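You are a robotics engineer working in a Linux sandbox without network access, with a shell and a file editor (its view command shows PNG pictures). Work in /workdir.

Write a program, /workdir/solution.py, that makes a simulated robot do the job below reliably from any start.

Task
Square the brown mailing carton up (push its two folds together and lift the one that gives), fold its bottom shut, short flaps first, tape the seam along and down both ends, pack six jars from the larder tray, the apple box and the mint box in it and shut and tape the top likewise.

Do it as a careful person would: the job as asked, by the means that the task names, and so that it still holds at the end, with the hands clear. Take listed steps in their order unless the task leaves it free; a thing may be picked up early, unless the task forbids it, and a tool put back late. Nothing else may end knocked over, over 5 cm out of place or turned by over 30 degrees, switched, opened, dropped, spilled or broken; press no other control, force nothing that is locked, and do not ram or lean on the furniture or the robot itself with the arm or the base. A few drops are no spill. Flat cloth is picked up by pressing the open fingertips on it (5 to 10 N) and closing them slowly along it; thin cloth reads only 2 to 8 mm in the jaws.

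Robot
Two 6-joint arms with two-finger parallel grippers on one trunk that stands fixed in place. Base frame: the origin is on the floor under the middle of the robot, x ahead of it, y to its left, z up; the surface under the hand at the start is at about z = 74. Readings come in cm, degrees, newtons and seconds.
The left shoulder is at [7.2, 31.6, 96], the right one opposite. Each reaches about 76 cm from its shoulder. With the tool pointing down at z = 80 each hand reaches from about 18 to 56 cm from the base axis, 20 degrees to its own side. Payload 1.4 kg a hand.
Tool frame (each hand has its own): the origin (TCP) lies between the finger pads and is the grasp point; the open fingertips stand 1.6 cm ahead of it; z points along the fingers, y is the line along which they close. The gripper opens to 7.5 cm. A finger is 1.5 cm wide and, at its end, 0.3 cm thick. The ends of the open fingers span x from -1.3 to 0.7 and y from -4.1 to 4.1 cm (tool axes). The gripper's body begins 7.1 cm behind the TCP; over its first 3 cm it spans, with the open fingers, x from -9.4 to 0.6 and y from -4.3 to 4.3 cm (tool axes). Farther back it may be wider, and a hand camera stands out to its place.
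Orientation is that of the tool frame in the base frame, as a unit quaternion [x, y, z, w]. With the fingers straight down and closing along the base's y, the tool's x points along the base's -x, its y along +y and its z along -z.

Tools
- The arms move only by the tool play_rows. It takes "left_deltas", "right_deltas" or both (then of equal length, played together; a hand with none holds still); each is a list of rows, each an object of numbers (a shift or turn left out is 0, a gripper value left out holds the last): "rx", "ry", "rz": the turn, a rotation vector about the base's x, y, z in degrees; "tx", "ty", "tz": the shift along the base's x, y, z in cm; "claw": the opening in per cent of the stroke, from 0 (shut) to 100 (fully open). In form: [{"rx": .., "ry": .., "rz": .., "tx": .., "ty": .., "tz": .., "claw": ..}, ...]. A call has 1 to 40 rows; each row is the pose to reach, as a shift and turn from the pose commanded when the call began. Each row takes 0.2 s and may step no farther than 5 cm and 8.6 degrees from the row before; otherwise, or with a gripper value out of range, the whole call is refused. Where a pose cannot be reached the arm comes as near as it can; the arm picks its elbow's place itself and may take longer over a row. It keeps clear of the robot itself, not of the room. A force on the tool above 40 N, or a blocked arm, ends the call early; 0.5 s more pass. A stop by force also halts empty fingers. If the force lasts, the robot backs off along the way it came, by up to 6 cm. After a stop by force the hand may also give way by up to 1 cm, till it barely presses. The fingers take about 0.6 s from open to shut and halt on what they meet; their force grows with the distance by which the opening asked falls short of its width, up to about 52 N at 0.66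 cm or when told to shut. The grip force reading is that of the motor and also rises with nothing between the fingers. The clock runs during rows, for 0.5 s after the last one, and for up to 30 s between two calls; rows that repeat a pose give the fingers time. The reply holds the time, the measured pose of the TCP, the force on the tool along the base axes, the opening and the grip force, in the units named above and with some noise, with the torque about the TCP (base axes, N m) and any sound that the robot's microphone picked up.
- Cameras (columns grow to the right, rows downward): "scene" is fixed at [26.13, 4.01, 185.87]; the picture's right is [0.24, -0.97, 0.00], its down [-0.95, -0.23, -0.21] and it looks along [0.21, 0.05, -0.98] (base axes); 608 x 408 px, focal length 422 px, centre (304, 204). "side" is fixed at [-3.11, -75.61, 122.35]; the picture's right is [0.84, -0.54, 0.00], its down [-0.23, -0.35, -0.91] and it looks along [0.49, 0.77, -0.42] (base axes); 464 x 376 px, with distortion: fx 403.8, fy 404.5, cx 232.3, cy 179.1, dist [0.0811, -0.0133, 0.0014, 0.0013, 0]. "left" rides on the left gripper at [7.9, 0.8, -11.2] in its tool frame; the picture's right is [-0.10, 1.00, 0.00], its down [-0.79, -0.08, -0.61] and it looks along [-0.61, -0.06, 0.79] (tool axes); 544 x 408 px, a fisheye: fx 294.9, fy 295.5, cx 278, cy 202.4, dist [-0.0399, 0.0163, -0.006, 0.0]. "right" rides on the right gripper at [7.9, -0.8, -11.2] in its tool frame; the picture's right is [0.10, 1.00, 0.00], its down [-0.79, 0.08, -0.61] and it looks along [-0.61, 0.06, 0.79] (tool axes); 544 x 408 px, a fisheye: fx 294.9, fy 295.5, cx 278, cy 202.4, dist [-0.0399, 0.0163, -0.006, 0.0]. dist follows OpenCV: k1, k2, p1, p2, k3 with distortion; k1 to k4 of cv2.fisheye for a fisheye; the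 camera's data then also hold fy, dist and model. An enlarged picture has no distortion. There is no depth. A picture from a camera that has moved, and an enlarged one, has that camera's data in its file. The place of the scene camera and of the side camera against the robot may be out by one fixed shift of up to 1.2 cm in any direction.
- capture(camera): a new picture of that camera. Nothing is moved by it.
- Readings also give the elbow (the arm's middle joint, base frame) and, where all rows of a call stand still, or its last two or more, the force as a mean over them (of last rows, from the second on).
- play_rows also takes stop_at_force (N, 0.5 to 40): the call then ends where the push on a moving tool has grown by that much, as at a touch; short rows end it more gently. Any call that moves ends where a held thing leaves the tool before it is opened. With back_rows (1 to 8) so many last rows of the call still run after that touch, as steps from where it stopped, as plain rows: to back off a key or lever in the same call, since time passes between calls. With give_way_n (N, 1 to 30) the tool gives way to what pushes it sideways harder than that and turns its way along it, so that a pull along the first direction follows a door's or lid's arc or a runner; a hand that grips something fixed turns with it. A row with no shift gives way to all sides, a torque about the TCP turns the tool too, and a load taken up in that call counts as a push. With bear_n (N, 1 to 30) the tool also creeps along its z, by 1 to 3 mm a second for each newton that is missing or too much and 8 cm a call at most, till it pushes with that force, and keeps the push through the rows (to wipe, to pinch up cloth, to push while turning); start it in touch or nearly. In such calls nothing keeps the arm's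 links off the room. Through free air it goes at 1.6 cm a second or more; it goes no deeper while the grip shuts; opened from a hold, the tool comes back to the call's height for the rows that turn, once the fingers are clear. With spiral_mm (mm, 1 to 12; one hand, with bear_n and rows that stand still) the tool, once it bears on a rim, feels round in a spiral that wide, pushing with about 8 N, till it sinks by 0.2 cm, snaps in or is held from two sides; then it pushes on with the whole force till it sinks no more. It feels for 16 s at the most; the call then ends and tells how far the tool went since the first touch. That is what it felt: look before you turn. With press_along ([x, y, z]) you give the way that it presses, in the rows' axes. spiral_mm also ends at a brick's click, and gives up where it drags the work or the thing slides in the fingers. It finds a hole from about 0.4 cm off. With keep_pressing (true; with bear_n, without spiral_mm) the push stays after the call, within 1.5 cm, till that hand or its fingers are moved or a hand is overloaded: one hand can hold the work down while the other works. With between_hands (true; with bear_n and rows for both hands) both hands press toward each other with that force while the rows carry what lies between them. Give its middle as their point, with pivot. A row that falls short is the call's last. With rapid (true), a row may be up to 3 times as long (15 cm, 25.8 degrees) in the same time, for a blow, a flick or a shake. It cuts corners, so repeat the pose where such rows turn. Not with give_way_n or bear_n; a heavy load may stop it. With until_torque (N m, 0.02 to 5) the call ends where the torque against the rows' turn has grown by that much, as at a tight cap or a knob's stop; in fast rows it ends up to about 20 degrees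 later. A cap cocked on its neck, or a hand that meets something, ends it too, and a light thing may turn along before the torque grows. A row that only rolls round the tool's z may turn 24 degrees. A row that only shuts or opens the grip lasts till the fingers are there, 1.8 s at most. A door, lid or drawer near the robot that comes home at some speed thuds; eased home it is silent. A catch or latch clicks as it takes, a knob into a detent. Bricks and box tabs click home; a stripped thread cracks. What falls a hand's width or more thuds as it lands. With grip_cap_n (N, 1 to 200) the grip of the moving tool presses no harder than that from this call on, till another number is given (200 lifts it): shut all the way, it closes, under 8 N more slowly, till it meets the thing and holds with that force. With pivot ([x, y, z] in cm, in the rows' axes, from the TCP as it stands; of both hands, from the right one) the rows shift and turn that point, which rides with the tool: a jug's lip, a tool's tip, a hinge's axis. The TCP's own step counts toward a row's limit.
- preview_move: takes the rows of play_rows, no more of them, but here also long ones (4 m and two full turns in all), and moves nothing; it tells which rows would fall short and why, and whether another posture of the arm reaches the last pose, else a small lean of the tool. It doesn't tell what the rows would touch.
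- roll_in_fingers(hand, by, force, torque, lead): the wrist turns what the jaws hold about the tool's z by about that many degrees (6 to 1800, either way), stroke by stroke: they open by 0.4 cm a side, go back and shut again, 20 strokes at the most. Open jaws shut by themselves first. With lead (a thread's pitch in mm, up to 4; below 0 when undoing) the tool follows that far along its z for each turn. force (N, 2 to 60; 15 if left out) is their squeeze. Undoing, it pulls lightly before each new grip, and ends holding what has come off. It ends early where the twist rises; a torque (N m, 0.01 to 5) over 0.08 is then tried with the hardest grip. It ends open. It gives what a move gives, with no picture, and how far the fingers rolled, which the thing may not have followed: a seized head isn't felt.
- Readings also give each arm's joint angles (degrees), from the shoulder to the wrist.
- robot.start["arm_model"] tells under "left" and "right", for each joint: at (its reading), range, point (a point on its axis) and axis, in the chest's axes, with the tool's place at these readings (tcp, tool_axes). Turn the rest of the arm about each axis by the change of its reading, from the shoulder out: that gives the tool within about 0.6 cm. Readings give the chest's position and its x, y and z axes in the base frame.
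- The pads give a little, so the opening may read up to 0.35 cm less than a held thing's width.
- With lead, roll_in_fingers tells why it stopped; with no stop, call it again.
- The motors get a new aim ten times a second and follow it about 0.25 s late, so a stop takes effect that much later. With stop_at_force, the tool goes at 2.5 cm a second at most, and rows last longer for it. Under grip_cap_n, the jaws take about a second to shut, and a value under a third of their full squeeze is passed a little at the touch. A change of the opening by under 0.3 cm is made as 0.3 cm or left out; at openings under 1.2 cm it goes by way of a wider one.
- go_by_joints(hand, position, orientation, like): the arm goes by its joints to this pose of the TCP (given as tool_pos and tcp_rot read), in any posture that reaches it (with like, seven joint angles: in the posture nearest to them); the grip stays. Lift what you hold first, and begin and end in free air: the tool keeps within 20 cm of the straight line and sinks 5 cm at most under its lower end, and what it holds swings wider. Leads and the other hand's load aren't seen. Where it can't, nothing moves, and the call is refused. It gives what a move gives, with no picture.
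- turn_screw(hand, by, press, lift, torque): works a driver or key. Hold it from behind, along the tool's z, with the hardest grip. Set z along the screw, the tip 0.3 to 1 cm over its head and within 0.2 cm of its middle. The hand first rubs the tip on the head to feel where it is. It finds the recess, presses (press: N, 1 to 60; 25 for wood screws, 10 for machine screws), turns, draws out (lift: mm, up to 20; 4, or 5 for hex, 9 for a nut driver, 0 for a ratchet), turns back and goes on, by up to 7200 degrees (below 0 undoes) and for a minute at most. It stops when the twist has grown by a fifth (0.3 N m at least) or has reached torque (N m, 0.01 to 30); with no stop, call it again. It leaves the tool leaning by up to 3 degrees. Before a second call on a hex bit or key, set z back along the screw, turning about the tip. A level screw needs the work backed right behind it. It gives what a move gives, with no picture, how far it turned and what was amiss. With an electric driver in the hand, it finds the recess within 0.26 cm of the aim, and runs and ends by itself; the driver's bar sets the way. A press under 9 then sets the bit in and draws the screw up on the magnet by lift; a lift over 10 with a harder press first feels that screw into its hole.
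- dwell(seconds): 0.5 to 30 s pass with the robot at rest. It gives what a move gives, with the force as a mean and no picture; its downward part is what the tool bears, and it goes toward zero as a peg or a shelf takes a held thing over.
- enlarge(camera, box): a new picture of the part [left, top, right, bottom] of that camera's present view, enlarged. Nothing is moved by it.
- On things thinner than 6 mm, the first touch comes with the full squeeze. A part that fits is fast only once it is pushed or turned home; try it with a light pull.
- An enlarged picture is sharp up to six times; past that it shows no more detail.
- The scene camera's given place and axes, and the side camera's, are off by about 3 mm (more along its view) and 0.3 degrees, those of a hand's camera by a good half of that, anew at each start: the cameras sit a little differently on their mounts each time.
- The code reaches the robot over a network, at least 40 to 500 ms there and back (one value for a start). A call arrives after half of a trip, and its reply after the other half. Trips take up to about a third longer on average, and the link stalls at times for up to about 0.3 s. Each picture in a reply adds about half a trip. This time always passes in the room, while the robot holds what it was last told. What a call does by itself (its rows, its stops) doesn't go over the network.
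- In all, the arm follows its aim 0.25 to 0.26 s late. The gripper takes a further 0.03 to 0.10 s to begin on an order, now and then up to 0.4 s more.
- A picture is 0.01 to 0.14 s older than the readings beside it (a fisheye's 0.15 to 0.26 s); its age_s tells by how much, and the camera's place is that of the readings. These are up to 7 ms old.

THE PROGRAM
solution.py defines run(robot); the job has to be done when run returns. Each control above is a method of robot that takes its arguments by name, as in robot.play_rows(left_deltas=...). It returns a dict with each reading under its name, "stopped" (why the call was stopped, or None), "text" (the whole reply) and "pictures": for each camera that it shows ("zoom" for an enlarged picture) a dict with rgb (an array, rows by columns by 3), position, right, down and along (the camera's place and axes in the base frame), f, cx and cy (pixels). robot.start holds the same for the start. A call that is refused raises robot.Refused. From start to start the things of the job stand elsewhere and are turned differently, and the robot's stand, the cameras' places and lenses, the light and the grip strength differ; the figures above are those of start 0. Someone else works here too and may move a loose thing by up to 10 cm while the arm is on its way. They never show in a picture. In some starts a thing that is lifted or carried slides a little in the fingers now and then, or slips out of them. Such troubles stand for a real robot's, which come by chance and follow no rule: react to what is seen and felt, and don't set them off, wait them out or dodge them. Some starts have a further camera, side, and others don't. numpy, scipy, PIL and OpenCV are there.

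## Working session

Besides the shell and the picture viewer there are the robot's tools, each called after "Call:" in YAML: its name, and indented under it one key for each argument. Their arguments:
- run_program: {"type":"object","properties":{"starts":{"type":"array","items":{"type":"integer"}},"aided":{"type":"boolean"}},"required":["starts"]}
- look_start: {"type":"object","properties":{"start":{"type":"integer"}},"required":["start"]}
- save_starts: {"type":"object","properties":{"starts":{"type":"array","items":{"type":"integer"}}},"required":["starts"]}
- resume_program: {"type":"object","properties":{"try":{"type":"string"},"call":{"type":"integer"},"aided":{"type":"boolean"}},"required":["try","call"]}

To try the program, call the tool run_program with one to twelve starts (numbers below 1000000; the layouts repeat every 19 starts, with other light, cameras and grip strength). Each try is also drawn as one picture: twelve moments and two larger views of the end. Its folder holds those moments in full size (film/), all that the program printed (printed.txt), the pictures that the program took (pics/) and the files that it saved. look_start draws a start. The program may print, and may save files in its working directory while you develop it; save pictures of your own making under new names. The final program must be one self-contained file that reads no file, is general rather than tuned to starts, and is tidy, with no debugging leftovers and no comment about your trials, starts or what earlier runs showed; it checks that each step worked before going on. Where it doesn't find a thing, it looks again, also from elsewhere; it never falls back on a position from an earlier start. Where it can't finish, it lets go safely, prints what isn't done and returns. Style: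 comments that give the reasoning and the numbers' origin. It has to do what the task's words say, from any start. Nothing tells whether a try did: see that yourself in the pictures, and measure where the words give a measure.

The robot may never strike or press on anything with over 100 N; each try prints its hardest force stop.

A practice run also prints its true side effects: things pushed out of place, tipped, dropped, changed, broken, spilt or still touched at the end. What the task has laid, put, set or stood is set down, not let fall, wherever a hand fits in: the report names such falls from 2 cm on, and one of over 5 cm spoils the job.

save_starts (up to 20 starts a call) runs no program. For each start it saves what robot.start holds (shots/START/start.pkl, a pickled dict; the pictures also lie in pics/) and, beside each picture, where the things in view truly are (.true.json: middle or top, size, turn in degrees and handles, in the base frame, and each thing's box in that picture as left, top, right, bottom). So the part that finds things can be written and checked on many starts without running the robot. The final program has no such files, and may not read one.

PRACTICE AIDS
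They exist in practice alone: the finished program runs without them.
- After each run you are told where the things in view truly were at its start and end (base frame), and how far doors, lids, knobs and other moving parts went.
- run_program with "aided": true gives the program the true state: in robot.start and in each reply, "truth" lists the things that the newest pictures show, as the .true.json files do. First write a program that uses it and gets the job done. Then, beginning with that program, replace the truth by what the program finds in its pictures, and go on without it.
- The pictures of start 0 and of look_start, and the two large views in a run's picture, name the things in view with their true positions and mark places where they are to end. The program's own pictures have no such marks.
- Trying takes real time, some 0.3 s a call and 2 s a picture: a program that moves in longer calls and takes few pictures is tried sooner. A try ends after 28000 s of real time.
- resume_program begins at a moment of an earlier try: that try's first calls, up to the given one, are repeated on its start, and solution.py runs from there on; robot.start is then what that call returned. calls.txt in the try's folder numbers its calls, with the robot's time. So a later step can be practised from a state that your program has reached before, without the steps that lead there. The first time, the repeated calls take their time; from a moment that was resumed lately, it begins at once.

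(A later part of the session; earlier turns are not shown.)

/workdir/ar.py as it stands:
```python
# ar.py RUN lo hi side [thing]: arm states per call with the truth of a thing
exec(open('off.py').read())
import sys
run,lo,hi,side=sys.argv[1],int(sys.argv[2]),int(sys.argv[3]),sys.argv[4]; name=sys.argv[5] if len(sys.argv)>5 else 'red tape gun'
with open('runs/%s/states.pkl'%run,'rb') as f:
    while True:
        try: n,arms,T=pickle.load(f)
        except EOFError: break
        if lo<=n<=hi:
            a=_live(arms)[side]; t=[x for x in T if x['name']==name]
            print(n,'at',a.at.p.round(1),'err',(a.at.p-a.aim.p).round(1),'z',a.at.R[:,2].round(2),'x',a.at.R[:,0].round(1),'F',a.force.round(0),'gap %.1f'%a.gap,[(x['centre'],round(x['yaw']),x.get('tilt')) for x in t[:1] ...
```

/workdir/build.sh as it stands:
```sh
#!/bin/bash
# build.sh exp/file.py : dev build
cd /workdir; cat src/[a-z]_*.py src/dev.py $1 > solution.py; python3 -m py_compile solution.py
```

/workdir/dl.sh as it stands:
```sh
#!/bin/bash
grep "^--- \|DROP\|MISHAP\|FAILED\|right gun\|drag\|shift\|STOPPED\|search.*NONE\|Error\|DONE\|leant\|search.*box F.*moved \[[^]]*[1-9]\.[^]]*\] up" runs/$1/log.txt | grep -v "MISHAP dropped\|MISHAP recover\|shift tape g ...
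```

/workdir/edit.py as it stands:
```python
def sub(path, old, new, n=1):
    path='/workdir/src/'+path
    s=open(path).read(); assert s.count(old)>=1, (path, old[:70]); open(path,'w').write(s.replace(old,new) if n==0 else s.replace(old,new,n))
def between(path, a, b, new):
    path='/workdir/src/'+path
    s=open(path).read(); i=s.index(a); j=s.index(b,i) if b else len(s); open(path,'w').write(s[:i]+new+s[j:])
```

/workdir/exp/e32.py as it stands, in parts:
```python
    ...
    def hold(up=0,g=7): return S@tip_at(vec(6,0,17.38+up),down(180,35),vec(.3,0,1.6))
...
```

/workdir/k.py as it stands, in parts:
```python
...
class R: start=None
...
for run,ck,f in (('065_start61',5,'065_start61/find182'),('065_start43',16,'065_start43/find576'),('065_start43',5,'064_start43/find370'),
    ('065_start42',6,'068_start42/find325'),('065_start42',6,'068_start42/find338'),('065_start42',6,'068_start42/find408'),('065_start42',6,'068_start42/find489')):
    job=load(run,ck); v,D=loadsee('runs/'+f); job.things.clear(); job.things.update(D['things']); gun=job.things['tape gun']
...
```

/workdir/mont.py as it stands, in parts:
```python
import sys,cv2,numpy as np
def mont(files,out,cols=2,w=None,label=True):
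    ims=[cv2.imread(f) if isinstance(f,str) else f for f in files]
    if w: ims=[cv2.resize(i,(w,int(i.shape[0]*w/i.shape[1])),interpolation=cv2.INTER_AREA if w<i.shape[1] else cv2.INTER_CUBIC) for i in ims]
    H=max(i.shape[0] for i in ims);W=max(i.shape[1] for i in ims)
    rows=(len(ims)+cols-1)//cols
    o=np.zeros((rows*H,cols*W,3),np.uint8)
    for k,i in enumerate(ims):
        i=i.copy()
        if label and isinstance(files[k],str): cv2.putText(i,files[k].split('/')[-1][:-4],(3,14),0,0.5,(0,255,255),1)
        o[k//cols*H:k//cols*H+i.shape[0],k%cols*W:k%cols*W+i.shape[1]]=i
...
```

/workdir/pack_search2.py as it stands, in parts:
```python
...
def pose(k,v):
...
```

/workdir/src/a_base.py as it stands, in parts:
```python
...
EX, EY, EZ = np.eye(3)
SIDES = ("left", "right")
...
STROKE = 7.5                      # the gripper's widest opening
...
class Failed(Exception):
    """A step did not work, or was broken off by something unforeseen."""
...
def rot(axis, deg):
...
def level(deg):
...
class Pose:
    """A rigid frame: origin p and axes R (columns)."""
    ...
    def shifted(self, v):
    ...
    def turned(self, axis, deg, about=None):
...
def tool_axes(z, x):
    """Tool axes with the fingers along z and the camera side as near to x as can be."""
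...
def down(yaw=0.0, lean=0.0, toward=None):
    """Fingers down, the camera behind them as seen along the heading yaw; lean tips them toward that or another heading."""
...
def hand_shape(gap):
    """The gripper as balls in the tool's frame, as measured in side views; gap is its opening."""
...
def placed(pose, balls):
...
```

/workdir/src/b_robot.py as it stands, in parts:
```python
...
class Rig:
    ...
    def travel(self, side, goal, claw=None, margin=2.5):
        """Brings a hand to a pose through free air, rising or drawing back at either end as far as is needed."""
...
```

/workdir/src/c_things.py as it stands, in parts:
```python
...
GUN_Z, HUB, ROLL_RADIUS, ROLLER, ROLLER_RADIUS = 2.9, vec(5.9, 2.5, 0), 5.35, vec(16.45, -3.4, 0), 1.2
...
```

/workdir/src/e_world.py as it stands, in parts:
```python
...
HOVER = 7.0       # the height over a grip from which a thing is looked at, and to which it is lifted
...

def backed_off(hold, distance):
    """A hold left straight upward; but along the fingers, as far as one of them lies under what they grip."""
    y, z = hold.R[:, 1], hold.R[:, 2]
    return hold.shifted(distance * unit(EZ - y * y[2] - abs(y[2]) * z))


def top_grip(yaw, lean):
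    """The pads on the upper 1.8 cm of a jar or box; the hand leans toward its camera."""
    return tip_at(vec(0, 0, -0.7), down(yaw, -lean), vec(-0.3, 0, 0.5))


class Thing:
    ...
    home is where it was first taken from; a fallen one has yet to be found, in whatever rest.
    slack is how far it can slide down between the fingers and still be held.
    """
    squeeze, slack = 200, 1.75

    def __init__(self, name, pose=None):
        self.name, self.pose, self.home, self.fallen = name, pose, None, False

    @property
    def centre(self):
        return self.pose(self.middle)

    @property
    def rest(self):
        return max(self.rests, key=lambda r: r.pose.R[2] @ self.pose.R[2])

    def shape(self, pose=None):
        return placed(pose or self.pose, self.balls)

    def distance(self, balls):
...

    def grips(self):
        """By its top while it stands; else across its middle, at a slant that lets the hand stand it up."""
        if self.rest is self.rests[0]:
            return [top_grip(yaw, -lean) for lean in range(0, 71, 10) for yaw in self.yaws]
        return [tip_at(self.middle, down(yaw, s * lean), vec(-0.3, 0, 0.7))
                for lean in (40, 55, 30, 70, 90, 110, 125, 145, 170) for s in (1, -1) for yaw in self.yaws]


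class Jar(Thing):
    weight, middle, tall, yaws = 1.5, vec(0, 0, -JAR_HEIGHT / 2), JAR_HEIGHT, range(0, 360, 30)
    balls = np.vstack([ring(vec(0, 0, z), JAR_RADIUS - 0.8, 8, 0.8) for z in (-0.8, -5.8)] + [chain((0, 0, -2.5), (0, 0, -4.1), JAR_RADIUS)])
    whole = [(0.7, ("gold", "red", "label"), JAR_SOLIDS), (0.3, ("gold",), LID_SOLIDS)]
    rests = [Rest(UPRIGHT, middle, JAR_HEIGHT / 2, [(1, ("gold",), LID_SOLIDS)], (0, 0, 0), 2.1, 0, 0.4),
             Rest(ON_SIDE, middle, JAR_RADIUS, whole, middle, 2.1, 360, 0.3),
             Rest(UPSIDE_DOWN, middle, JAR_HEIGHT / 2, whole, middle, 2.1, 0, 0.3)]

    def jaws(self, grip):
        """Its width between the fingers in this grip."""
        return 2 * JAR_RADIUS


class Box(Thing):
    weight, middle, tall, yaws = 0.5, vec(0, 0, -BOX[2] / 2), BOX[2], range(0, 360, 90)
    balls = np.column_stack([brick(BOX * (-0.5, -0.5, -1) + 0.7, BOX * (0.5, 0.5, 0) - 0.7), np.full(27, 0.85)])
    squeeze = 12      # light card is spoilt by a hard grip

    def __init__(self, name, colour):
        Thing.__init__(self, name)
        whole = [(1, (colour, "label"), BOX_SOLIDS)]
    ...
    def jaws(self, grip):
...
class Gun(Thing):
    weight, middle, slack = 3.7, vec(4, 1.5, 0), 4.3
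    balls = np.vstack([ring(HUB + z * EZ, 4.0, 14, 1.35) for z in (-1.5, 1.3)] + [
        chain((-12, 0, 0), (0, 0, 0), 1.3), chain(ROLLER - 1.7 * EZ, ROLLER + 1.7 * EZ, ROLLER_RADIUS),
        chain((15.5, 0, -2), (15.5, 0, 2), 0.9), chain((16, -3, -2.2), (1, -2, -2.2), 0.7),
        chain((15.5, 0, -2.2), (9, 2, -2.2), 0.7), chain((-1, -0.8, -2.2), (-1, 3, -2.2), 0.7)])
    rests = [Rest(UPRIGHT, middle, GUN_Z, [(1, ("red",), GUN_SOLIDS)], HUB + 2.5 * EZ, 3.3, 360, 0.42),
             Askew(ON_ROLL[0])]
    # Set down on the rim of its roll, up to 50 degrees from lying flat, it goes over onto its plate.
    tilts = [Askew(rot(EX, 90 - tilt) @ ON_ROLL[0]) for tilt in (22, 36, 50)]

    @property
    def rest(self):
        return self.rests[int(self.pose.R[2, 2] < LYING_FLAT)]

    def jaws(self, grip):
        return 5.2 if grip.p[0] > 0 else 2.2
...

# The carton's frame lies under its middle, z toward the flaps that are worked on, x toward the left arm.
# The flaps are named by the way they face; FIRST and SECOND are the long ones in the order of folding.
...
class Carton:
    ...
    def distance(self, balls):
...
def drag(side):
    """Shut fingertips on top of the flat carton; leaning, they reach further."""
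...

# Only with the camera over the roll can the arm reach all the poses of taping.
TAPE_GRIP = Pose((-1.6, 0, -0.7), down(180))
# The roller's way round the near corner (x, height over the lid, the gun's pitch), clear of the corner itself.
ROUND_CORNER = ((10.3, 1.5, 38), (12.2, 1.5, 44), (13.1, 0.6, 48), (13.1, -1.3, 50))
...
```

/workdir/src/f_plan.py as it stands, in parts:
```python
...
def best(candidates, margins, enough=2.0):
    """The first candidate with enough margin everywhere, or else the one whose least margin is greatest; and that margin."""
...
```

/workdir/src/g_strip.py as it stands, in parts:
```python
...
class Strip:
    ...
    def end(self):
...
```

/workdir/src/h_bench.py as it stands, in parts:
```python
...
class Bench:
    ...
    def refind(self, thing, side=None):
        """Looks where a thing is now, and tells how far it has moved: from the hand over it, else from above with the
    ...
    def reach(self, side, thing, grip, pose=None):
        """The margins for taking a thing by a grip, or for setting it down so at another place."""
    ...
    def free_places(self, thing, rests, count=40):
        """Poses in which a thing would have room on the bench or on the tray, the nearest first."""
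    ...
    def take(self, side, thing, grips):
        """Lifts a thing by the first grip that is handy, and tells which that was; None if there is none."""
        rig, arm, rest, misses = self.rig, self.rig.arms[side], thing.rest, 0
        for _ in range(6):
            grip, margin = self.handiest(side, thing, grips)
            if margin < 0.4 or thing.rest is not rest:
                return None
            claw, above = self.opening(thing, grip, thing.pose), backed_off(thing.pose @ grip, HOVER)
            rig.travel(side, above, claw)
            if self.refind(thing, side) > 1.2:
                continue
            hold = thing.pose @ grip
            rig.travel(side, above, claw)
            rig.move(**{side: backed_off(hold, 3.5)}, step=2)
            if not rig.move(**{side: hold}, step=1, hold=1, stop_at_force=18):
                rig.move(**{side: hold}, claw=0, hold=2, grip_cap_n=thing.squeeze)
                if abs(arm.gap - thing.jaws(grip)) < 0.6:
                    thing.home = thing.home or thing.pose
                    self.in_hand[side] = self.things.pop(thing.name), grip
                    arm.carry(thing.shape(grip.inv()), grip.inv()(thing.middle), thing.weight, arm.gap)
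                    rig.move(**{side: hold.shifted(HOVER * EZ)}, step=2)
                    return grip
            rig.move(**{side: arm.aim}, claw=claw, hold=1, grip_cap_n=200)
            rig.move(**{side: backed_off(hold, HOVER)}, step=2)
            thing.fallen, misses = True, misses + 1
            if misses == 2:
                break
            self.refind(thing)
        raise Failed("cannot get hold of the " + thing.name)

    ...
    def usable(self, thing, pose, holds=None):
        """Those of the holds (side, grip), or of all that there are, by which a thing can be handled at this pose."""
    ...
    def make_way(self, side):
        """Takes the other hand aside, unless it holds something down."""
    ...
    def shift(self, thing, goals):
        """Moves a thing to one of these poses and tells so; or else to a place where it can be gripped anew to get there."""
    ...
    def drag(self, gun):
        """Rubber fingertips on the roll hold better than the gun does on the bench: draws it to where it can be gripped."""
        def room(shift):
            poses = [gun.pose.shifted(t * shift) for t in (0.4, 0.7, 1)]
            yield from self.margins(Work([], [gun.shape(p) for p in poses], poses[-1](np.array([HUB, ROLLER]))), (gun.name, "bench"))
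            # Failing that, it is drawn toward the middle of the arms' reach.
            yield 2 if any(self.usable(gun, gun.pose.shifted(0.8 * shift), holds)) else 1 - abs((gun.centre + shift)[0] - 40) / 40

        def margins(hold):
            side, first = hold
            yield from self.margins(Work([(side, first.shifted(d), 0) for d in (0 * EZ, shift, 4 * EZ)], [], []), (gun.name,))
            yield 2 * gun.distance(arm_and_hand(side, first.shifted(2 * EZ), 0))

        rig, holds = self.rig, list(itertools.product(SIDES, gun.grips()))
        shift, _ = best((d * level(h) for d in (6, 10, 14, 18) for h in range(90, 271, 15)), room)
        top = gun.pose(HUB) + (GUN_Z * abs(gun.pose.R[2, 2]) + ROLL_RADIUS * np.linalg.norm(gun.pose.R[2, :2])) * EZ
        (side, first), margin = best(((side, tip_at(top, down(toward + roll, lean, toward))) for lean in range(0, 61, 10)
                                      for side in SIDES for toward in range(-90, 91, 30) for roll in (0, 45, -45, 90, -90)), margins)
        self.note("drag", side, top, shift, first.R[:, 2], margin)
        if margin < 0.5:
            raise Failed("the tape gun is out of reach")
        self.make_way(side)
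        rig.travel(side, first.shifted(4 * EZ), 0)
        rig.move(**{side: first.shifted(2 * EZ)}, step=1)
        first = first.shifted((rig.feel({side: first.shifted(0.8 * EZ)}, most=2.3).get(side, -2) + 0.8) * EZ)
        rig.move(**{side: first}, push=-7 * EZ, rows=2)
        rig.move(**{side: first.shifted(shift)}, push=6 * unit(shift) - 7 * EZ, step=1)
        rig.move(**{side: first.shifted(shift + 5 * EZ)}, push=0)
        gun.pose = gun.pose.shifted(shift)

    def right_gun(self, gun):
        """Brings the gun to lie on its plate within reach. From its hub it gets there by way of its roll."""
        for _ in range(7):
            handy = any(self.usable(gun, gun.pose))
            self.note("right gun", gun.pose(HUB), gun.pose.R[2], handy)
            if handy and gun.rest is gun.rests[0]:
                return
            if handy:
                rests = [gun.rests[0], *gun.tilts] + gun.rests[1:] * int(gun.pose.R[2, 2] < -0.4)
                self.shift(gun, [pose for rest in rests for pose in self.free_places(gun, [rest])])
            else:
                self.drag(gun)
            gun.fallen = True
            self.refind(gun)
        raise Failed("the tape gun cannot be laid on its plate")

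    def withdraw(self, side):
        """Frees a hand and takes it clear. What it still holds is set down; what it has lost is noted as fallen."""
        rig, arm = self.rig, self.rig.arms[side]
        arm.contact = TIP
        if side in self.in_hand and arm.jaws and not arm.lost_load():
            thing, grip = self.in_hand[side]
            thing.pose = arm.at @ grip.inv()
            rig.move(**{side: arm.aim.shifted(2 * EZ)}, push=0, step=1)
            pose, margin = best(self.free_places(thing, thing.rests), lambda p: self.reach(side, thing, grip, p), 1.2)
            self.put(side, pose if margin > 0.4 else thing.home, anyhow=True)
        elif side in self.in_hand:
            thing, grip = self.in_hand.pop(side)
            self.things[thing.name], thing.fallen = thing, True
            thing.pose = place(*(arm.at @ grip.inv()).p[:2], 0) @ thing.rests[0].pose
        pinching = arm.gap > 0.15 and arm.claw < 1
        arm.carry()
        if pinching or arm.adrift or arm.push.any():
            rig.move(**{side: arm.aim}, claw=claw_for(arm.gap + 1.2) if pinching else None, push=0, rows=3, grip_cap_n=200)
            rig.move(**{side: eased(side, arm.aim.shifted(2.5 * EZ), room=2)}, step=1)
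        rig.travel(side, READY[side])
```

View /workdir/v.png

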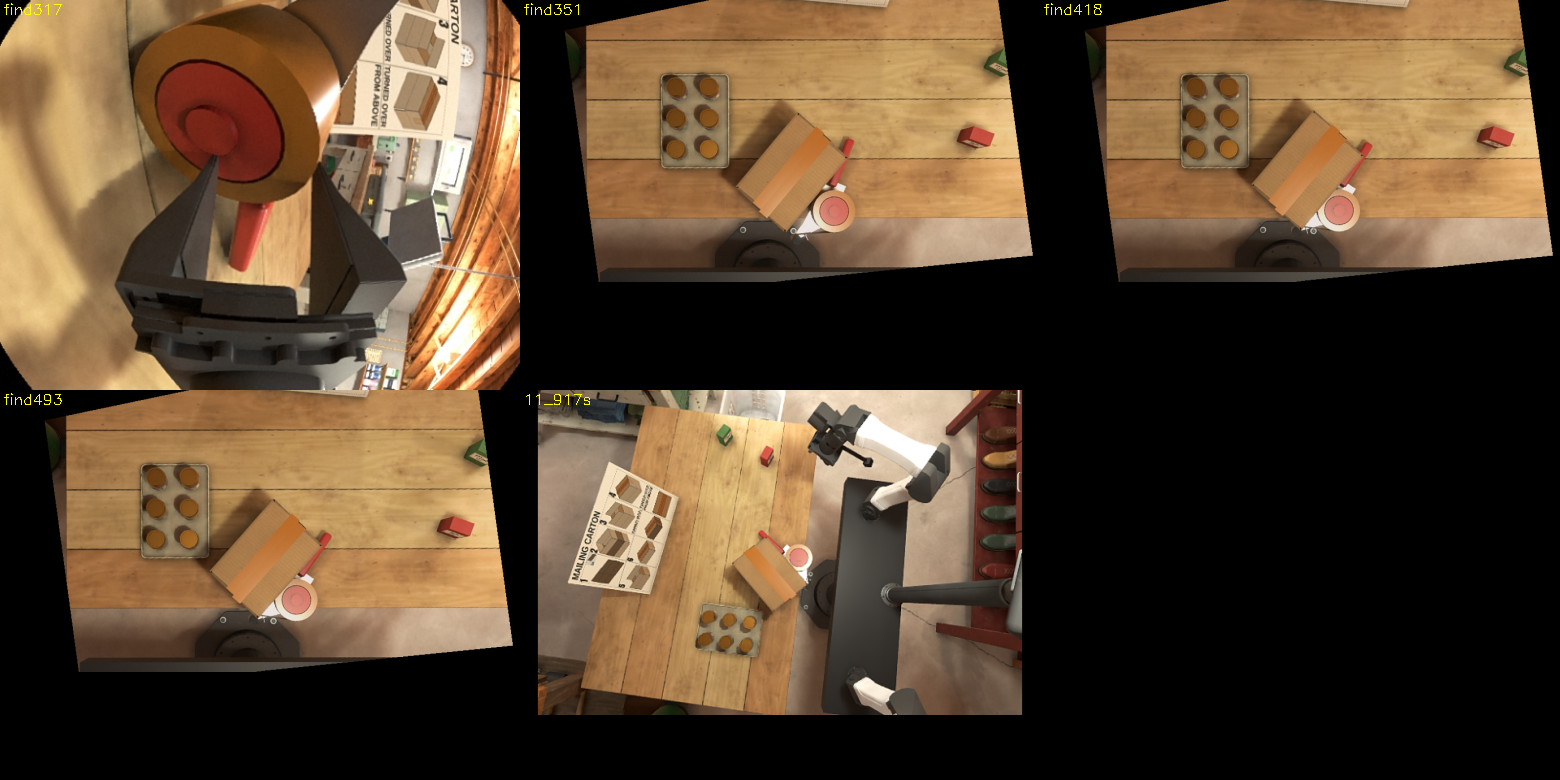

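```bash
cd /workdir; awk '/^\[272\].*right gun/,/^\[335\]/' runs/070_start42/log.txt | grep -v "box\|fits" | sed 's/array//g; s/  */ /g' | cut -c1-150; OMP_NUM_THREADS=1 python3 ar.py 070_start42 272 326 right | sed 's/  */ /g; s/\. / /g' | awk 'NR<8 || (NR>16)' | awk '{k=$0; sub(/^[0-9]+ /,"",k); if(k!=p) print; p=k}' | cut -c1-170
```

```text
[272] 527s right gun [ 54.59 -34.34 79.35] [-0.76 -0.65 0. ] True
[272] 527s shift tape gun 20 True 2.32 ('right', ([ 41. , -36. , 76.9]), ([0., 0., 1.]))
[274] 537s askew 59 [ 59.4 -27.5 79.4] [-0.76 -0.65 0. ]
[274] 537s search tape gun fisheye moved [4.1 6.8] up [-0.8 -0.7 0. ] | true [ 53.9 -31.9 82.7] yaw 96 tilt 90 err [ 5.2 2.8 -0.1]
[276] 540s askew 47 [ 57.8 -22.8 79.4] [-0.76 -0.65 0. ]
[276] 540s search tape gun fisheye moved [-1.6 4.8] up [-0.8 -0.7 0. ] | true [ 54.5 -24.9 82.7] yaw 94 tilt 90 err [ 3.1 0.5 -0.1]
[278] 541s askew 16 [ 78.4 -23.9 79.4] [-0.76 -0.65 0. ]
[278] 541s search tape gun fisheye NONE | true [ 54.7 -20.3 82.7] yaw 85 tilt 90
[280] 545s askew 92 [ 55. -19. 79.4] [-0.76 -0.65 0. ]
[280] 545s search tape gun scene moved [-2.8 3.8] up [-0.8 -0.7 0. ] | true [ 54.7 -20.3 82.7] yaw 85 tilt 90 err [ 0.1 -0.3 -0.1]
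[282] 549s askew 57 [ 60. -18.9 79.4] [-0.76 -0.65 0. ]
[282] 549s search tape gun fisheye moved [4.7 0.2] up [-0.8 -0.7 0. ] | true [ 55.1 -20.1 82.7] yaw 86 tilt 90 err [ 4.4 -0.3 -0.1]
[288] 556s askew 93 [ 54.5 -29.4 79.3] [ 0.35 -0.94 0. ]
[288] 556s search tape gun F scene moved [ -5.2 -12.6] up [ 0.4 -0.9 0. ] 
[288] 556s right gun [ 54.5 -29.37 79.34] [ 0.35 -0.94 0. ] True
[288] 556s shift tape gun 15 True 1.53 ('right', ([ 45.3, -30. , 78.3]), ([ 0.1, -0.4, 0.9]))
 [290] LIMIT right room -3.3 at row 23/25 [ 47.94 -38.38 80.83] [-15. 48. 151. -90. 64. -73.]
[291] 569s askew 111 [ 56.8 -25.8 79.3] [ 0.35 -0.94 0. ]
[291] 569s search tape gun fisheye moved [2.5 3.5] up [ 0.4 -0.9 0. ] | true [ 54.3 -32.5 78.9] yaw 86 tilt 90 err [2.5 3.1 0. ]
 [292] LIMIT right room -0.7 at row 0/3 [ 49.41 -36.86 80.8 ] [-12. 48. 148. -88. 65. -73.]
[293] 571s askew 89 [ 57.2 -25.1 79.3] [ 0.35 -0.94 0. ]
[293] 571s search tape gun fisheye moved [0.3 0.7] up [ 0.4 -0.9 0. ] | true [ 54.3 -32.5 78.9] yaw 86 tilt 90 err [2.9 3.8 0. ]
[304] 587s askew 66 [ 59.2 -28.5 79.3] [ 0.35 -0.94 0. ]
[304] 587s search tape gun F scene moved [ 3.6 -3. ] up [ 0.4 -0.9 0. ] 
[306] 597s askew 106 [ 60. -23.9 79.3] [ 0.35 -0.94 0. ]
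[306] 597s search tape gun fisheye moved [0.7 4.6] up [ 0.4 -0.9 0. ] | true [ 60.8 -31.3 78.9] yaw 115 tilt 90 err [0.7 4.2 0. ]
[308] 599s askew 91 [ 60.4 -22. 79.3] [ 0.35 -0.94 0. ]
[308] 599s search tape gun fisheye moved [0.5 1.9] up [ 0.4 -0.9 0. ] | true [ 60.8 -31.3 78.9] yaw 115 tilt 90 err [1.2 6.1 0. ]
[310] 600s askew 79 [ 60.6 -22. 79.3] [ 0.35 -0.94 0. ]
[310] 600s search tape gun fisheye moved [0.5 0.2] up [ 0.4 -0.9 0. ] | true [ 61.5 -30.5 78.9] yaw 120 tilt 90 err [1. 5.4 0. ]
[312] 602s askew 85 [ 62.1 -16.6 79.3] [ 0.35 -0.94 0. ]
[312] 602s search tape gun fisheye moved [1.3 5.3] up [ 0.4 -0.9 0. ] | true [ 62.5 -29.9 78.9] yaw 124 tilt 90 err [ 1.4 10.1 0. ]
[312] 602s MISHAP cannot get hold of the tape gun
[315] 609s C ST at (41.0 -3.5 140) moved [ 4.8 -0.7 0. ] 4 s 25/0.26 A [90, 90, 90, 90] sk 0 | err [-0.1 -0.2] 0 A [None, 90, None, 90] sk -2 bad 0.1
[315] 609s right gun [ 62.05 -16.64 79.34] [ 0.35 -0.94 0. ] True
[315] 609s shift tape gun 3 True 1.41 ('right', ([ 33.7, -21. , 78.3]), ([ 0.1, -0.4, 0.9]))
[317] 617s askew 81 [ 64.4 -22.6 79.3] [ 0.35 -0.94 0. ]
[317] 617s search tape gun fisheye moved [ 1.7 -6.2] up [ 0.4 -0.9 0. ] | true [ 65.2 -25.7 78.9] yaw 109 tilt 90 err [ 0.4 -0.3 0. ]
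[319] 619s askew 58 [ 64.4 -22.8 79.3] [ 0.35 -0.94 0. ]
[319] 619s search tape gun fisheye moved [-0.1 -0.3] up [ 0.4 -0.9 0. ] | true [ 65.2 -25.7 78.9] yaw 109 tilt 90 err [ 0.3 -0.5 0. ]
[335] 647s askew 48 [ 31. -20.6 77.9] [0.03 0.19 0.98]
272 at [ 50.3 -51.6 101.2] err [ 0.3 -0.1 0.2] z [ 0.37 -0.18 -0.91] x [-0.8 0.4 -0.4] F [-1 0 -1.] gap 7.5 [([54.3, -35.1, 82.7], 105, 90)]
273 at [ 54.2 -44.7 94.4] err [-0 -0.3 -0.1] z [ 0.8 0.5 -0.33] x [-0.6 0.5 -0.7] F [ 2 -1 0.] gap 5.2 [([53.1, -31.4, 82.7], 96, 90)]
275 at [ 55 -37 94.5] err [ 0.1 -0.4 0 ] z [ 0.94 0.13 -0.32] x [-0.3 0.6 -0.7] F [ 2 -1 0.] gap 5.2 [([53.7, -24.4, 82.7], 94, 90)]
277 at [ 53.5 -32.4 94.7] err [ 0.1 -0.5 0.2] z [ 0.94 0.13 -0.31] x [-0.3 0.6 -0.7] F [ 0 -0 -1.] gap 5.2 [([53.9, -19.8, 82.7], 85, 90)]
288 at [ 14.1 -56.1 97.9] err [ 0.1 -0.1 -0.1] z [ 0 0 -1.] x [-0.5 0.9 0 ] F [-0 1 -0.] gap 5.2 []
289 at [ 14.1 -56.1 97.9] err [ 0.1 -0.1 -0.1] z [ 0 0 -1.] x [-0.5 0.9 0 ] F [0 1 1.] gap 5.2 []
290 at [ 47.5 -38.2 79.7] err [-0.5 0.2 -1.2] z [ 0.93 0.23 -0.3 ] x [ 0.1 -0.9 -0.4] F [-0 -1 2.] gap 5.2 [([53.5, -32.0, 78.9], 86, 90)]
292 at [ 50.8 -35.2 80.8] err [-0.1 -0 -0 ] z [ 0.93 0.28 -0.25] x [ 0.2 -0.9 -0.4] F [ 0 -0 -1.] gap 5.2 [([53.5, -32.0, 78.9], 86, 90)]
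294 at [ 54.3 -34.7 79.9] err [-0.1 -0.1 0.4] z [ 0.93 0.27 -0.24] x [ 0.2 -0.9 -0.4] F [-1 -0 2.] gap 5.2 [([56.6, -31.5, 78.9], 104, 90)]
295 at [ 57.6 -34.7 78.6] err [-0.1 0 0.4] z [ 0.93 0.28 -0.24] x [ 0.2 -0.9 -0.4] F [-1 -0 1.] gap 5.2 [([59.7, -31.0, 78.9], 113, 90)]
296 at [ 57.5 -34.9 78.4] err [-0.1 -0.1 0.1] z [ 0.93 0.26 -0.25] x [ 0.2 -0.9 -0.4] F [-1 -1 1.] gap 0.0 [([59.9, -30.8, 78.9], 115, 90)]
297 at [ 57.4 -34.6 78.2] err [-0.2 0.1 -0 ] z [ 0.93 0.27 -0.25] x [ 0.2 -0.9 -0.4] F [ 0 -0 1.] gap 5.2 [([60.0, -30.8, 78.9], 115, 90)]
298 at [ 50.9 -34.4 80.7] err [-0.2 0.1 -0.2] z [ 0.93 0.27 -0.26] x [ 0.2 -0.9 -0.4] F [ 0 0 -2.] gap 5.2 [([60.0, -30.8, 78.9], 115, 90)]
299 at [ 50.9 -34.4 80.7] err [-0.3 0.1 -0.2] z [ 0.93 0.27 -0.26] x [ 0.2 -0.9 -0.4] F [ 1 -0 -0.] gap 5.2 [([60.0, -30.8, 78.9], 115, 90)]
300 at [ 14 -56 98.2] err [-0 -0 0.2] z [-0 -0 -1.] x [-0.5 0.9 -0 ] F [-0 -0 -1.] gap 5.2 []
305 at [ 57.8 -39.5 80.8] err [-0.1 0.1 -0.1] z [ 0.71 0.66 -0.26] x [ 0.5 -0.7 -0.4] F [-1 1 -0.] gap 5.2 [([60.0, -30.8, 78.9], 115, 90)]
307 at [ 58.2 -34.8 80.7] err [-0.3 0.1 -0.1] z [ 0.72 0.65 -0.26] x [ 0.5 -0.7 -0.4] F [ 0 -1 -1.] gap 5.2 [([60.0, -30.8, 78.9], 115, 90)]
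309 at [ 59.1 -33.3 80.8] err [-0.1 -0.2 -0 ] z [ 0.7 0.66 -0.25] x [ 0.6 -0.7 -0.4] F [-2 -1 1.] gap 5.2 [([60.7, -30.0, 78.9], 120, 90)]
311 at [ 60.4 -33.2 80.8] err [-0.1 -0 -0 ] z [ 0.65 0.72 -0.26] x [ 0.6 -0.7 -0.4] F [-2 1 1.] gap 5.2 [([61.7, -29.4, 78.9], 124, 90)]
313 at [ 27 -42.1 99.8] err [-0 -0.1 -0.2] z [ 0.24 -0.09 -0.97] x [-0.9 0.3 -0.3] F [ 1 -0 0.] gap 5.2 [([61.7, -29.4, 78.9], 124, 90)]
314 at [ 27 -42.1 99.8] err [-0 -0.1 -0.2] z [ 0.24 -0.09 -0.97] x [-0.9 0.3 -0.3] F [ 0 1 -0.] gap 5.2 [([61.7, -29.4, 78.9], 124, 90)]
316 at [ 61.7 -25.8 82.4] err [ 0.5 -0.5 1.1] z [ 0.9 0.16 -0.4 ] x [-0.1 1 0.2] F [ 0 -2 3.] gap 5.2 [([64.4, -25.2, 78.9], 109, 90)]
318 at [ 61.5 -30.9 81.3] err [-0.3 -0.1 -0.1] z [ 0.9 0 -0.44] x [0.1 1 0.2] F [-0 -1 1.] gap 5.2 [([64.4, -25.2, 78.9], 109, 90)]
320 at [ 64.6 -31.7 79.8] err [-0.1 -0.1 0.1] z [ 0.9 -0 -0.43] x [0.1 1 0.2] F [-2 -0 2.] gap 5.2 [([64.4, -25.2, 78.9], 109, 90)]
321 at [ 67.7 -32.1 78.2] err [-0.1 -0 0.1] z [ 0.9 -0.01 -0.43] x [0.1 1 0.2] F [-2 1 1.] gap 5.2 [([64.4, -25.2, 78.9], 109, 90)]
322 at [ 68 -32.3 78.7] err [ 0.2 -0.2 0.6] z [ 0.91 -0.01 -0.42] x [0.1 1 0.2] F [-1 1 1.] gap 2.2 [([63.9, -25.4, 79.4], 111, 73)]
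323 at [ 68 -32.1 85.5] err [ 0.2 -0 0.4] z [ 0.9 -0 -0.43] x [0.1 1 0.2] F [ 0 -1 -6.] gap 2.2 [([63.9, -25.4, 86.1], 111, 72)]
324 at [ 41.4 -22 84.7] err [-0.1 0.2 0.4] z [ 0.29 -0.08 -0.95] x [-0.9 0.3 -0.3] F [-0 -0 -5.] gap 2.2 [([34.1, -20.7, 86.1], 162, 10)]
325 at [ 41.5 -22 78.3] err [-0 0.2 0.2] z [ 0.29 -0.08 -0.95] x [-0.9 0.3 -0.3] F [-0 -0 -2.] gap 2.2 [([34.2, -20.7, 79.7], 162, 10)]
326 at [ 41.7 -22.3 77 ] err [ 0.2 -0.1 -0.1] z [ 0.3 -0.09 -0.95] x [-0.9 0.3 -0.3] F [-1 0 -3.] gap 2.2 [([34.4, -20.8, 78.4], 161, 9)]
```

```bash
cd /workdir; python3 - <<'E'
exec(open('/workdir/edit.py').read())
between('e_world.py','def backed_off(hold, distance):','def top_grip','''def backed_off(hold, distance):
    """A hold left straight upward; but along the fingers where one of them lies under what they grip."""
    return hold.shifted(distance * (EZ if abs(hold.R[2, 1]) < 0.25 else -hold.R[:, 2]))


''')
between('e_world.py','    # Set down on the rim of its roll','\n    @property\n    def rest(self):\n        return self.rests[int','')
between('e_world.py','''    def grips(self):
        """By the handle; where''','# The carton\'s frame lies under','''    def grips(self):
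        """A fallen gun is taken across its roll and plate, or by its handle from any side."""
        if self.rest is self.rests[0]:
            return HANDLE_GRIPS
        grips = [Pose(HUB + 3.7 * level(np.clip(way, -150, -60)) - 0.2 * EZ, tool_axes(-level(way), level(way + camera)))
                 for way in sorted(range(-180, 30, 15), key=lambda w: abs(w + 90)) for camera in (90, -90)]
        grips += [Pose((x, 0, 0), rot(EX, face + roll) @ down(yaw, lean)) @ Pose(0.5 * EZ)
                  for roll in (0, 20, -20) for x in (-3.6, -6) for face in (0, 90, 180, 270)
                  for yaw, lean in ((0, 25), (0, 45), (0, 10), (180, 0), (180, 25), (180, -25))]
        return [g for g in grips if (self.pose @ g).R[2, 2] < -0.3 and all(
            self.distance(placed(backed_off(self.pose @ g, back), hand_shape(min(self.jaws(g) + 3, STROKE)))) > gap
            for back, gap in ((0, 0.5), (3, 0.5), (HOVER, 2)))]


# Only with the camera over the roll can the arm reach all the poses of taping; where the gun lies at first,
# it can only be reached with the camera toward the handle's end.
TAPE_GRIP = Pose((-1.6, 0, -0.7), down(180))
HANDLE_GRIPS = [Pose((-3.4, 0, z), rot(EX, roll) @ down(0, lean)) for roll in (0, 20, -20) for z in (-0.7, 0.2)
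                for lean in (25, 12, 38, 50)] + [TAPE_GRIP] + [Pose((-3.4, 0, -0.7), down(180, lean)) for lean in (15, 30)]


def tilted(gun, angle):
    """The gun that lies flat at this pose, raised over the rim of its roll and the end of its handle."""
    rim = HUB + ROLL_RADIUS * level(110.6) - GUN_Z * EZ
    return gun @ Pose(-0.5 * EZ * (angle > 0)).turned(level(20.6), -angle, rim)


''')
sub('e_world.py','''# Only with the camera over the roll can the arm reach all the poses of taping.
TAPE_GRIP = Pose((-1.6, 0, -0.7), down(180))
# The roller's way''','''# The roller's way''')
sub('h_bench.py','''            if self.refind(thing, side) > 1.2:
''','''            # A gun on edge is placed better by the scene camera than by the hand's slanting view.
            if not isinstance(rest, Askew) and self.refind(thing, side) > 1.2:
''')
sub('h_bench.py','poses[-1](np.array([HUB, ROLLER]))','poses[-1](np.array([HUB, gun.middle]))')
sub('h_bench.py','''        shift, _ = best((d * level(h) for d in (6, 10, 14, 18) for h in range(90, 271, 15)), room)''',
'''        shift, spare = best((d * level(h) for d in (6, 10, 14, 18) for h in range(0, 360, 15)), room)''')
sub('h_bench.py','''        if margin < 0.5:
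            raise Failed("the tape gun is out of reach")
        self.make_way(side)
        rig.travel(side, first.shifted(4''','''        if margin < 0.5 or spare < -1:
            raise Failed("the tape gun is out of reach")
        self.make_way(side)
        rig.travel(side, first.shifted(4''')
between('h_bench.py','    def right_gun(self, gun):','    def withdraw(self, side):','''    def right_gun(self, gun):
        """Brings the gun to lie on its plate within reach. Set down at up to 50 degrees from that, it goes over by itself;
        from its hub it gets there by way of its roll."""
        def roomy(pose):
            return best(itertools.product(SIDES, HANDLE_GRIPS), lambda hold: self.reach(hold[0], gun, hold[1], pose))[1] >= 2

        for _ in range(7):
            handy = any(self.usable(gun, gun.pose))
            self.note("right gun", gun.pose(HUB), gun.pose.R[2], handy)
            if handy and gun.rest is gun.rests[0]:
                return
            if handy:
                flat = list(filter(roomy, self.free_places(gun, gun.rests[:1], 60)))
                angles = (0, 22, 36, 50, 90) if gun.pose.R[2, 2] < -0.4 else (0, 22, 36, 50)
                self.shift(gun, [tilted(pose, angle) for angle in angles for pose in flat])
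            else:
                self.drag(gun)
            gun.fallen = True
            self.refind(gun)
        raise Failed("the tape gun cannot be laid on its plate")

''')
E
sed -n '/^class Gun/,/def jaws/p' src/e_world.py | tail -12
sed -i "s#('065_start42',6,'068_start42/find489')):#('065_start42',6,'068_start42/find489'),('065_start42',6,'070_start42/find272'),('065_start42',6,'070_start42/find288'),('065_start42',6,'070_start42/find335'),('065_start42',6,'070_start42/find418')):#" k.py
OMP_NUM_THREADS=1 python3 k.py | sed 's/array//g; s/  */ /g; s/\(\.[0-9][0-9]\)[0-9]*/\1/g' | grep -v "search\|True$" | cut -c1-130
```

```text
    balls = np.vstack([ring(HUB + z * EZ, 4.0, 14, 1.35) for z in (-1.5, 1.3)] + [
        chain((-12, 0, 0), (0, 0, 0), 1.3), chain(ROLLER - 1.7 * EZ, ROLLER + 1.7 * EZ, ROLLER_RADIUS),
        chain((15.5, 0, -2), (15.5, 0, 2), 0.9), chain((16, -3, -2.2), (1, -2, -2.2), 0.7),
        chain((15.5, 0, -2.2), (9, 2, -2.2), 0.7), chain((-1, -0.8, -2.2), (-1, 3, -2.2), 0.7)])
    rests = [Rest(UPRIGHT, middle, GUN_Z, [(1, ("red",), GUN_SOLIDS)], HUB + 2.5 * EZ, 3.3, 360, 0.42),
             Askew(ON_ROLL[0])]

    @property
    def rest(self):
        return self.rests[int(self.pose.R[2, 2] < LYING_FLAT)]

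    def jaws(self, grip):
065_start61/find182 42 usable 1
 shift tape gun 1 True 1.83 ('right', ([ 39.7, -29.8, 78.3]), ([ 0.1, -0.4, 0.9]))
 take right [-3.81 0.15 -0.43] [ 0.85 0.28 -0.44] [-0.22 0.96 0.18]
 cpu 28
065_start43/find576 42 usable 0
 right gun [ 63.3 -24.7 79.3] [ 0.4 -0.9 0. ] False
 drag right [ 63.3 -24.7 84.7] [-7.1 7.1 0. ] [ 0.3 -0. -0.9] 3.68
 shift tape gun 1 True 3.03 ('right', ([ 42. , -21.8, 78.3]), ([ 0.1, -0.4, 0.9]))
 take right [ 7.75 -0.7 -0.2 ] [ 0.41 0.05 -0.91] [-0.91 -0.1 -0.41]
 cpu 28
064_start43/find370 44 usable 13
 shift tape gun 13 True 1.90 ('left', ([ 41.6, -34.6, 79.8]), ([ 0.3, -0.7, 0.6]))
 take left [-5.79 0.43 0.15] [ 0.09 -0.71 -0.7 ] [-0.97 -0.22 0.1 ]
 cpu 17
068_start42/find325 38 usable 8
 shift tape gun 8 True 4.09 ('right', ([ 44. , -30. , 76.9]), ([0., 0., 1.]))
 take right [-3.39 -0. -0.45] [ 0.71 0.63 -0.32] [-0.63 0.36 -0.69]
 cpu 30
068_start42/find338 42 usable 0
 right gun [ 67.4 -32.8 79.3] [ 0.4 -0.9 0. ] False
 drag right [ 67.4 -32.8 84.7] [-17.4 4.7 0. ] [ 0.5 -0. -0.9] 3.07
 shift tape gun 3 True 3.48 ('right', ([ 40.8, -31.3, 78.3]), ([ 0.1, -0.4, 0.9]))
 take right [-3.81 0.15 -0.43] [ 0.57 0.7 -0.44] [-0.7 0.69 0.18]
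 cpu 30
068_start42/find408 38 usable 3
 shift tape gun 3 True 1.45 ('right', ([ 42. , -39.8, 78.3]), ([ 0.1, -0.4, 0.9]))
 take right [ 5.9 -1.2 -0.2] [ 0.61 0.45 -0.65] [-0.52 -0.39 -0.76]
 cpu 29
068_start42/find489 38 usable 4
 shift tape gun 4 True 2.25 ('right', ([ 36. , -36.8, 78.3]), ([ 0.1, -0.4, 0.9]))
 take right [ 5.9 -1.2 -0.2] [ 0.76 -0.07 -0.65] [-0.65 0.06 -0.76]
 cpu 30
070_start42/find272 38 usable 10
 shift tape gun 10 True 2.32 ('right', ([ 41. , -36. , 76.9]), ([0., 0., 1.]))
 take right [-5.79 -0. -0.45] [ 0.8 0.5 -0.32] [-0.56 0.46 -0.69]
 cpu 28
070_start42/find288 42 usable 13
 shift tape gun 13 True 2.84 ('right', ([ 40.8, -31.3, 78.3]), ([ 0.1, -0.4, 0.9]))
 take right [-3.81 0.15 -0.43] [ 0.83 -0.34 -0.44] [0.45 0.87 0.18]
 cpu 29
070_start42/find335 27 usable 0
 right gun [ 31. -20.7 76.9] [0. 0. 1.] False
 drag right [ 31. -20.7 79.8] [ 1.6 -5.8 0. ] [ 0. 0. -1.] 3.32
 cpu 0
070_start42/find418 27 usable 0
 right gun [ 31.6 -11.6 76.9] [0. 0. 1.] False
 drag right [ 31.6 -11.6 79.8] [ -0. -10. 0.] [ 0.2 0.1 -1. ] 2.71
 cpu 1
```

```bash
cd /workdir; python3 - <<'E'
exec(open('/workdir/edit.py').read())
sub('h_bench.py','''            return best(itertools.product(SIDES, HANDLE_GRIPS), lambda hold: self.reach(hold[0], gun, hold[1], pose))[1] >= 2
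''','''            return any(all(m > 2 for m in self.reach(side, gun, grip, pose)) for side in SIDES for grip in (HANDLE_GRIPS[0], TAPE_GRIP))
''')
E
OMP_NUM_THREADS=1 python3 k.py | sed 's/array//g; s/  */ /g; s/\(\.[0-9][0-9]\)[0-9]*/\1/g' | grep "shift\|cpu\|FAIL" | cut -c1-90 | paste - - ; ./build.sh exp/x.py && echo ok
```

```text
 shift tape gun 1 True 1.83 ('right', ([ 39.7, -29.8, 78.3]), ([ 0.1, -0.4, 0.9]))	 cpu 4
 shift tape gun 1 True 3.03 ('right', ([ 42. , -21.8, 78.3]), ([ 0.1, -0.4, 0.9]))	 cpu 5
 shift tape gun 13 True 1.90 ('left', ([ 41.6, -34.6, 79.8]), ([ 0.3, -0.7, 0.6]))	 cpu 4
 shift tape gun 8 True 4.09 ('right', ([ 44. , -30. , 76.9]), ([0., 0., 1.]))	 cpu 5
 shift tape gun 3 True 3.48 ('right', ([ 40.8, -31.3, 78.3]), ([ 0.1, -0.4, 0.9]))	 cpu 5
 shift tape gun 3 True 1.45 ('right', ([ 42. , -39.8, 78.3]), ([ 0.1, -0.4, 0.9]))	 cpu 5
 shift tape gun 4 True 2.25 ('right', ([ 36. , -36.8, 78.3]), ([ 0.1, -0.4, 0.9]))	 cpu 5
 shift tape gun 10 True 2.32 ('right', ([ 41. , -36. , 76.9]), ([0., 0., 1.]))	 cpu 4
 shift tape gun 13 True 2.84 ('right', ([ 40.8, -31.3, 78.3]), ([ 0.1, -0.4, 0.9]))	 cpu 4
 cpu 0	 cpu 1
ok
```

Call:
resume_program:
  try: "065_start42"
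  call: 182
  aided: true

```text
start 42: the program ran to its end; ended at 921 s after 274 calls; force stops 0; side effects: none; picture: runs/071_start42/film.png
truly, at the start (base frame, cm): brown mailing carton middle [46.8, -1.4, 74.2], turned -110.0 degrees; jar middle [54.5, 17.3, 77.7], turned -99.0 degrees; brown mailing carton inside top [42.8, 0.0, 81.8], turned -110.0 degrees; jar middle [54.5, 25.7, 77.7], turned -81.0 degrees; jar middle [62.4, 17.3, 77.7], turned -81.0 degrees; jar middle [62.4, 25.7, 77.7], turned -90.0 degrees; jar middle [46.6, 25.7, 77.7], turned -99.0 degrees; jar middle [46.6, 17.3, 77.7], turned -90.0 degrees; apple box middle [48.8, -52.2, 77.6], turned -100.0 degrees; mint box middle [63.3, -55.7, 77.6], turned -74.0 degrees; brown mailing carton back bottom flap middle [33.6, -12.6, 75.1], turned to 0.0 degrees (shut 90.0, open 0.0); brown mailing carton right bottom flap middle [32.7, -16.0, 74.4], turned to -0.0 degrees (shut 90.0, open 0.0); brown mailing carton back wall middle [41.7, -15.5, 75.1], turned to 178.0 degrees (shut 90.0, open 0.0); brown mailing carton right wall middle [40.5, -18.9, 74.4], turned to 2.0 degrees (shut 90.0, open 0.0); brown mailing carton front bottom flap middle [38.7, 1.5, 74.2], turned to 0.0 degrees (shut 90.0, open 0.0); brown mailing carton left bottom flap middle [40.2, 4.7, 74.8], turned to 0.0 degrees (shut 90.0, open 0.0)
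truly, at the end (base frame, cm): brown mailing carton middle [38.1, -4.5, 86.4], turned -33.0 degrees; jar middle [54.5, 17.3, 77.7], turned -99.0 degrees; brown mailing carton inside top [42.3, 1.9, 90.6], turned -33.0 degrees; jar middle [54.5, 25.7, 77.7], turned -81.0 degrees; jar middle [62.4, 17.3, 77.7], turned -81.0 degrees; jar middle [62.4, 25.7, 77.7], turned -90.0 degrees; jar middle [46.6, 25.7, 77.7], turned -99.0 degrees; jar middle [46.6, 17.3, 77.7], turned -90.0 degrees; apple box middle [49.2, -58.1, 77.6], turned -78.0 degrees; mint box middle [63.3, -55.7, 77.6], turned -74.0 degrees; red tape gun middle [46.3, -53.9, 80.5], turned 129.0 degrees; brown mailing carton left wall middle [33.2, 7.8, 86.4], turned to 87.4 degrees (shut 90.0, open 0.0); brown mailing carton left bottom flap middle [36.3, 5.6, 90.8], turned to 90.0 degrees (shut 90.0, open 0.0); brown mailing carton left top flap middle [33.2, 7.8, 78.2], turned to 1.1 degrees (shut 90.0, open 0.0); brown mailing carton back wall middle [47.0, 8.0, 86.4], turned to 92.6 degrees (shut 90.0, open 0.0); brown mailing carton front bottom flap middle [40.2, -1.3, 91.2], turned to 90.3 degrees (shut 90.0, open 0.0)
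truly, parts that move: brown mailing carton back bottom flap turns from 90 (shut) to 0 (open) degrees: 0 at the start, 0 to 90.3 on the way, 90.3 at the end; brown mailing carton right bottom flap turns from 90 (shut) to 0 (open) degrees: -0 at the start, -0 to 90 on the way, 90 at the end; brown mailing carton back wall turns from 90 (shut) to 0 (open) degrees: 178 at the start, 92.6 to 178 on the way, 92.6 at the end; brown mailing carton right wall turns from 90 (shut) to 0 (open) degrees: 2 at the start, 2 to 87.4 on the way, 87.4 at the end; brown mailing carton front bottom flap turns from 90 (shut) to 0 (open) degrees: 0 at the start, 0 to 90.3 on the way, 90.3 at the end; brown mailing carton left bottom flap turns from 90 (shut) to 0 (open) degrees: 0 at the start, 0 to 90 on the way, 90 at the end; brown mailing carton front top flap turns from 90 (shut) to 0 (open) degrees: 0.4 at the start, -0.1 to 0.4 on the way, -0.1 at the end; brown mailing carton right top flap turns from 90 (shut) to 0 (open) degrees: 0 at the start, 0 to 1.5 on the way, 1.5 at the end
FAILED 7 drops the tape gun is out of reach
```

```bash
cd /workdir; ./dl.sh 071_start42 130 48;  python3 mont.py v.png 3 520 $(ls runs/071_start42/find*.png | sort -V | tail -14 | sed -n '1p;4p;6p;8p;14p')  $(ls runs/071_start42/film/* | tail -1)
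```

```text
--- round 0 forth 16
DROP at hub [ 52. -39. 88.] x [-0.2 1. -0.1] z [-0.7 -0.1 0.7]
[207] G [ 64.0 -38.0 flat] False
[207] drag right [ 64.0 -38.0 79.8 ] [-14. 0. 0.] [ 0.3 -0. -0.9] 5.7
[224] G [ 48.6 -38.3 flat] True
--- round 1 forth 19
DROP at hub [ 54. -36. 88.] x [-0.4 0.9 -0.3] z [-0.8 -0.2 0.5]
 [246] row 3 (right hand): the held thing left the tool; the commanded pose is now the
[265] G [ 55.7 -33.8 79.3] [-0.7 -0.6 0. ] True
[283] G [ 41.0 -30.7 flat] True
--- round 2 back 20
DROP at hub [ 46. -28. 100.] x [-0.5 0.6 -0.6] z [-0.9 -0.3 0.4]
 [308] row 3 (right hand): the held thing left the tool; the commanded pose is now the
[324] search apple box F scene moved [-0.4 -2.2] up [0. 0. 1.] | true [ 49.3 -54.9 77.6] yaw -74 tilt 0 err [-0. -0.5 0. ]
[328] G [ 49.2 -33.4 79.3] [ 0.3 -0.9 0. ] True
[328] shift tape gun 17 True 2.2 ('right', ([ 39.7, -35.8, 78.3]), ([ 0.1, -0.4, 0.9]))
[346] G [ 39.2 -33.3 flat] True
--- round 3 forth 26
DROP at hub [ 59. -31. 92.] x [-0.6 0.6 -0.6] z [-0.8 -0.6 0.2]
[383] G [ 58.8 -26.7 79.3] [ 0.3 -0.9 0. ] True
[383] shift tape gun 2 True 3.4 ('right', ([ 39.8, -27.5, 78.3]), ([ 0.1, -0.4, 0.9]))
 [390] | the right upper arm leant on something, up to 9 N
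[401] G [ 38.7 -25.3 flat] True
--- round 4 back 31
DROP at hub [ 43. -39. 92.] x [0.3 1. 0.1] z [-0.4 0. 0.9]
[437] search apple box F scene NONE | true [ 50. -58.6 77.6] yaw -78 tilt 0
[440] search apple box F fisheye NONE | true [ 50. -58.6 77.6] yaw -78 tilt 0
[448] G [ 50.8 -64.2 79.7] [-0.4 -0.7 -0.5] True
[448] shift tape gun 3 False -0.7 ('right', ([ 35.9, -63.7, 79.6]), ([ 0.4, -0.9, 0. ]))
[448] MISHAP the tape gun is out of reach
[451] G [ 50.8 -64.2 79.7] [-0.4 -0.7 -0.5] True
[451] shift tape gun 3 False -0.7 ('right', ([ 35.9, -63.7, 79.6]), ([ 0.4, -0.9, 0. ]))
[451] MISHAP the tape gun is out of reach
[452] G [ 50.8 -64.2 79.7] [-0.4 -0.7 -0.5] True
[452] shift tape gun 3 False -0.7 ('right', ([ 35.9, -63.7, 79.6]), ([ 0.4, -0.9, 0. ]))
[452] MISHAP the tape gun is out of reach
[452] MISHAP the tape gun is out of reach
FAILED 7 drops the tape gun is out of reach
[455] G [ 50.8 -64.2 79.7] [-0.4 -0.7 -0.5] True
[455] shift tape gun 3 False -0.7 ('right', ([ 35.9, -63.7, 79.6]), ([ 0.4, -0.9, 0. ]))
[455] MISHAP the tape gun is out of reach
[455] shift tape gun 3 False -inf None
[455] MISHAP the tape gun is out of reach
[456] G [ 50.8 -64.2 79.7] [-0.4 -0.7 -0.5] True
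[456] shift tape gun 3 False -0.7 ('right', ([ 35.9, -63.7, 79.6]), ([ 0.4, -0.9, 0. ]))
[456] MISHAP the tape gun is out of reach
```

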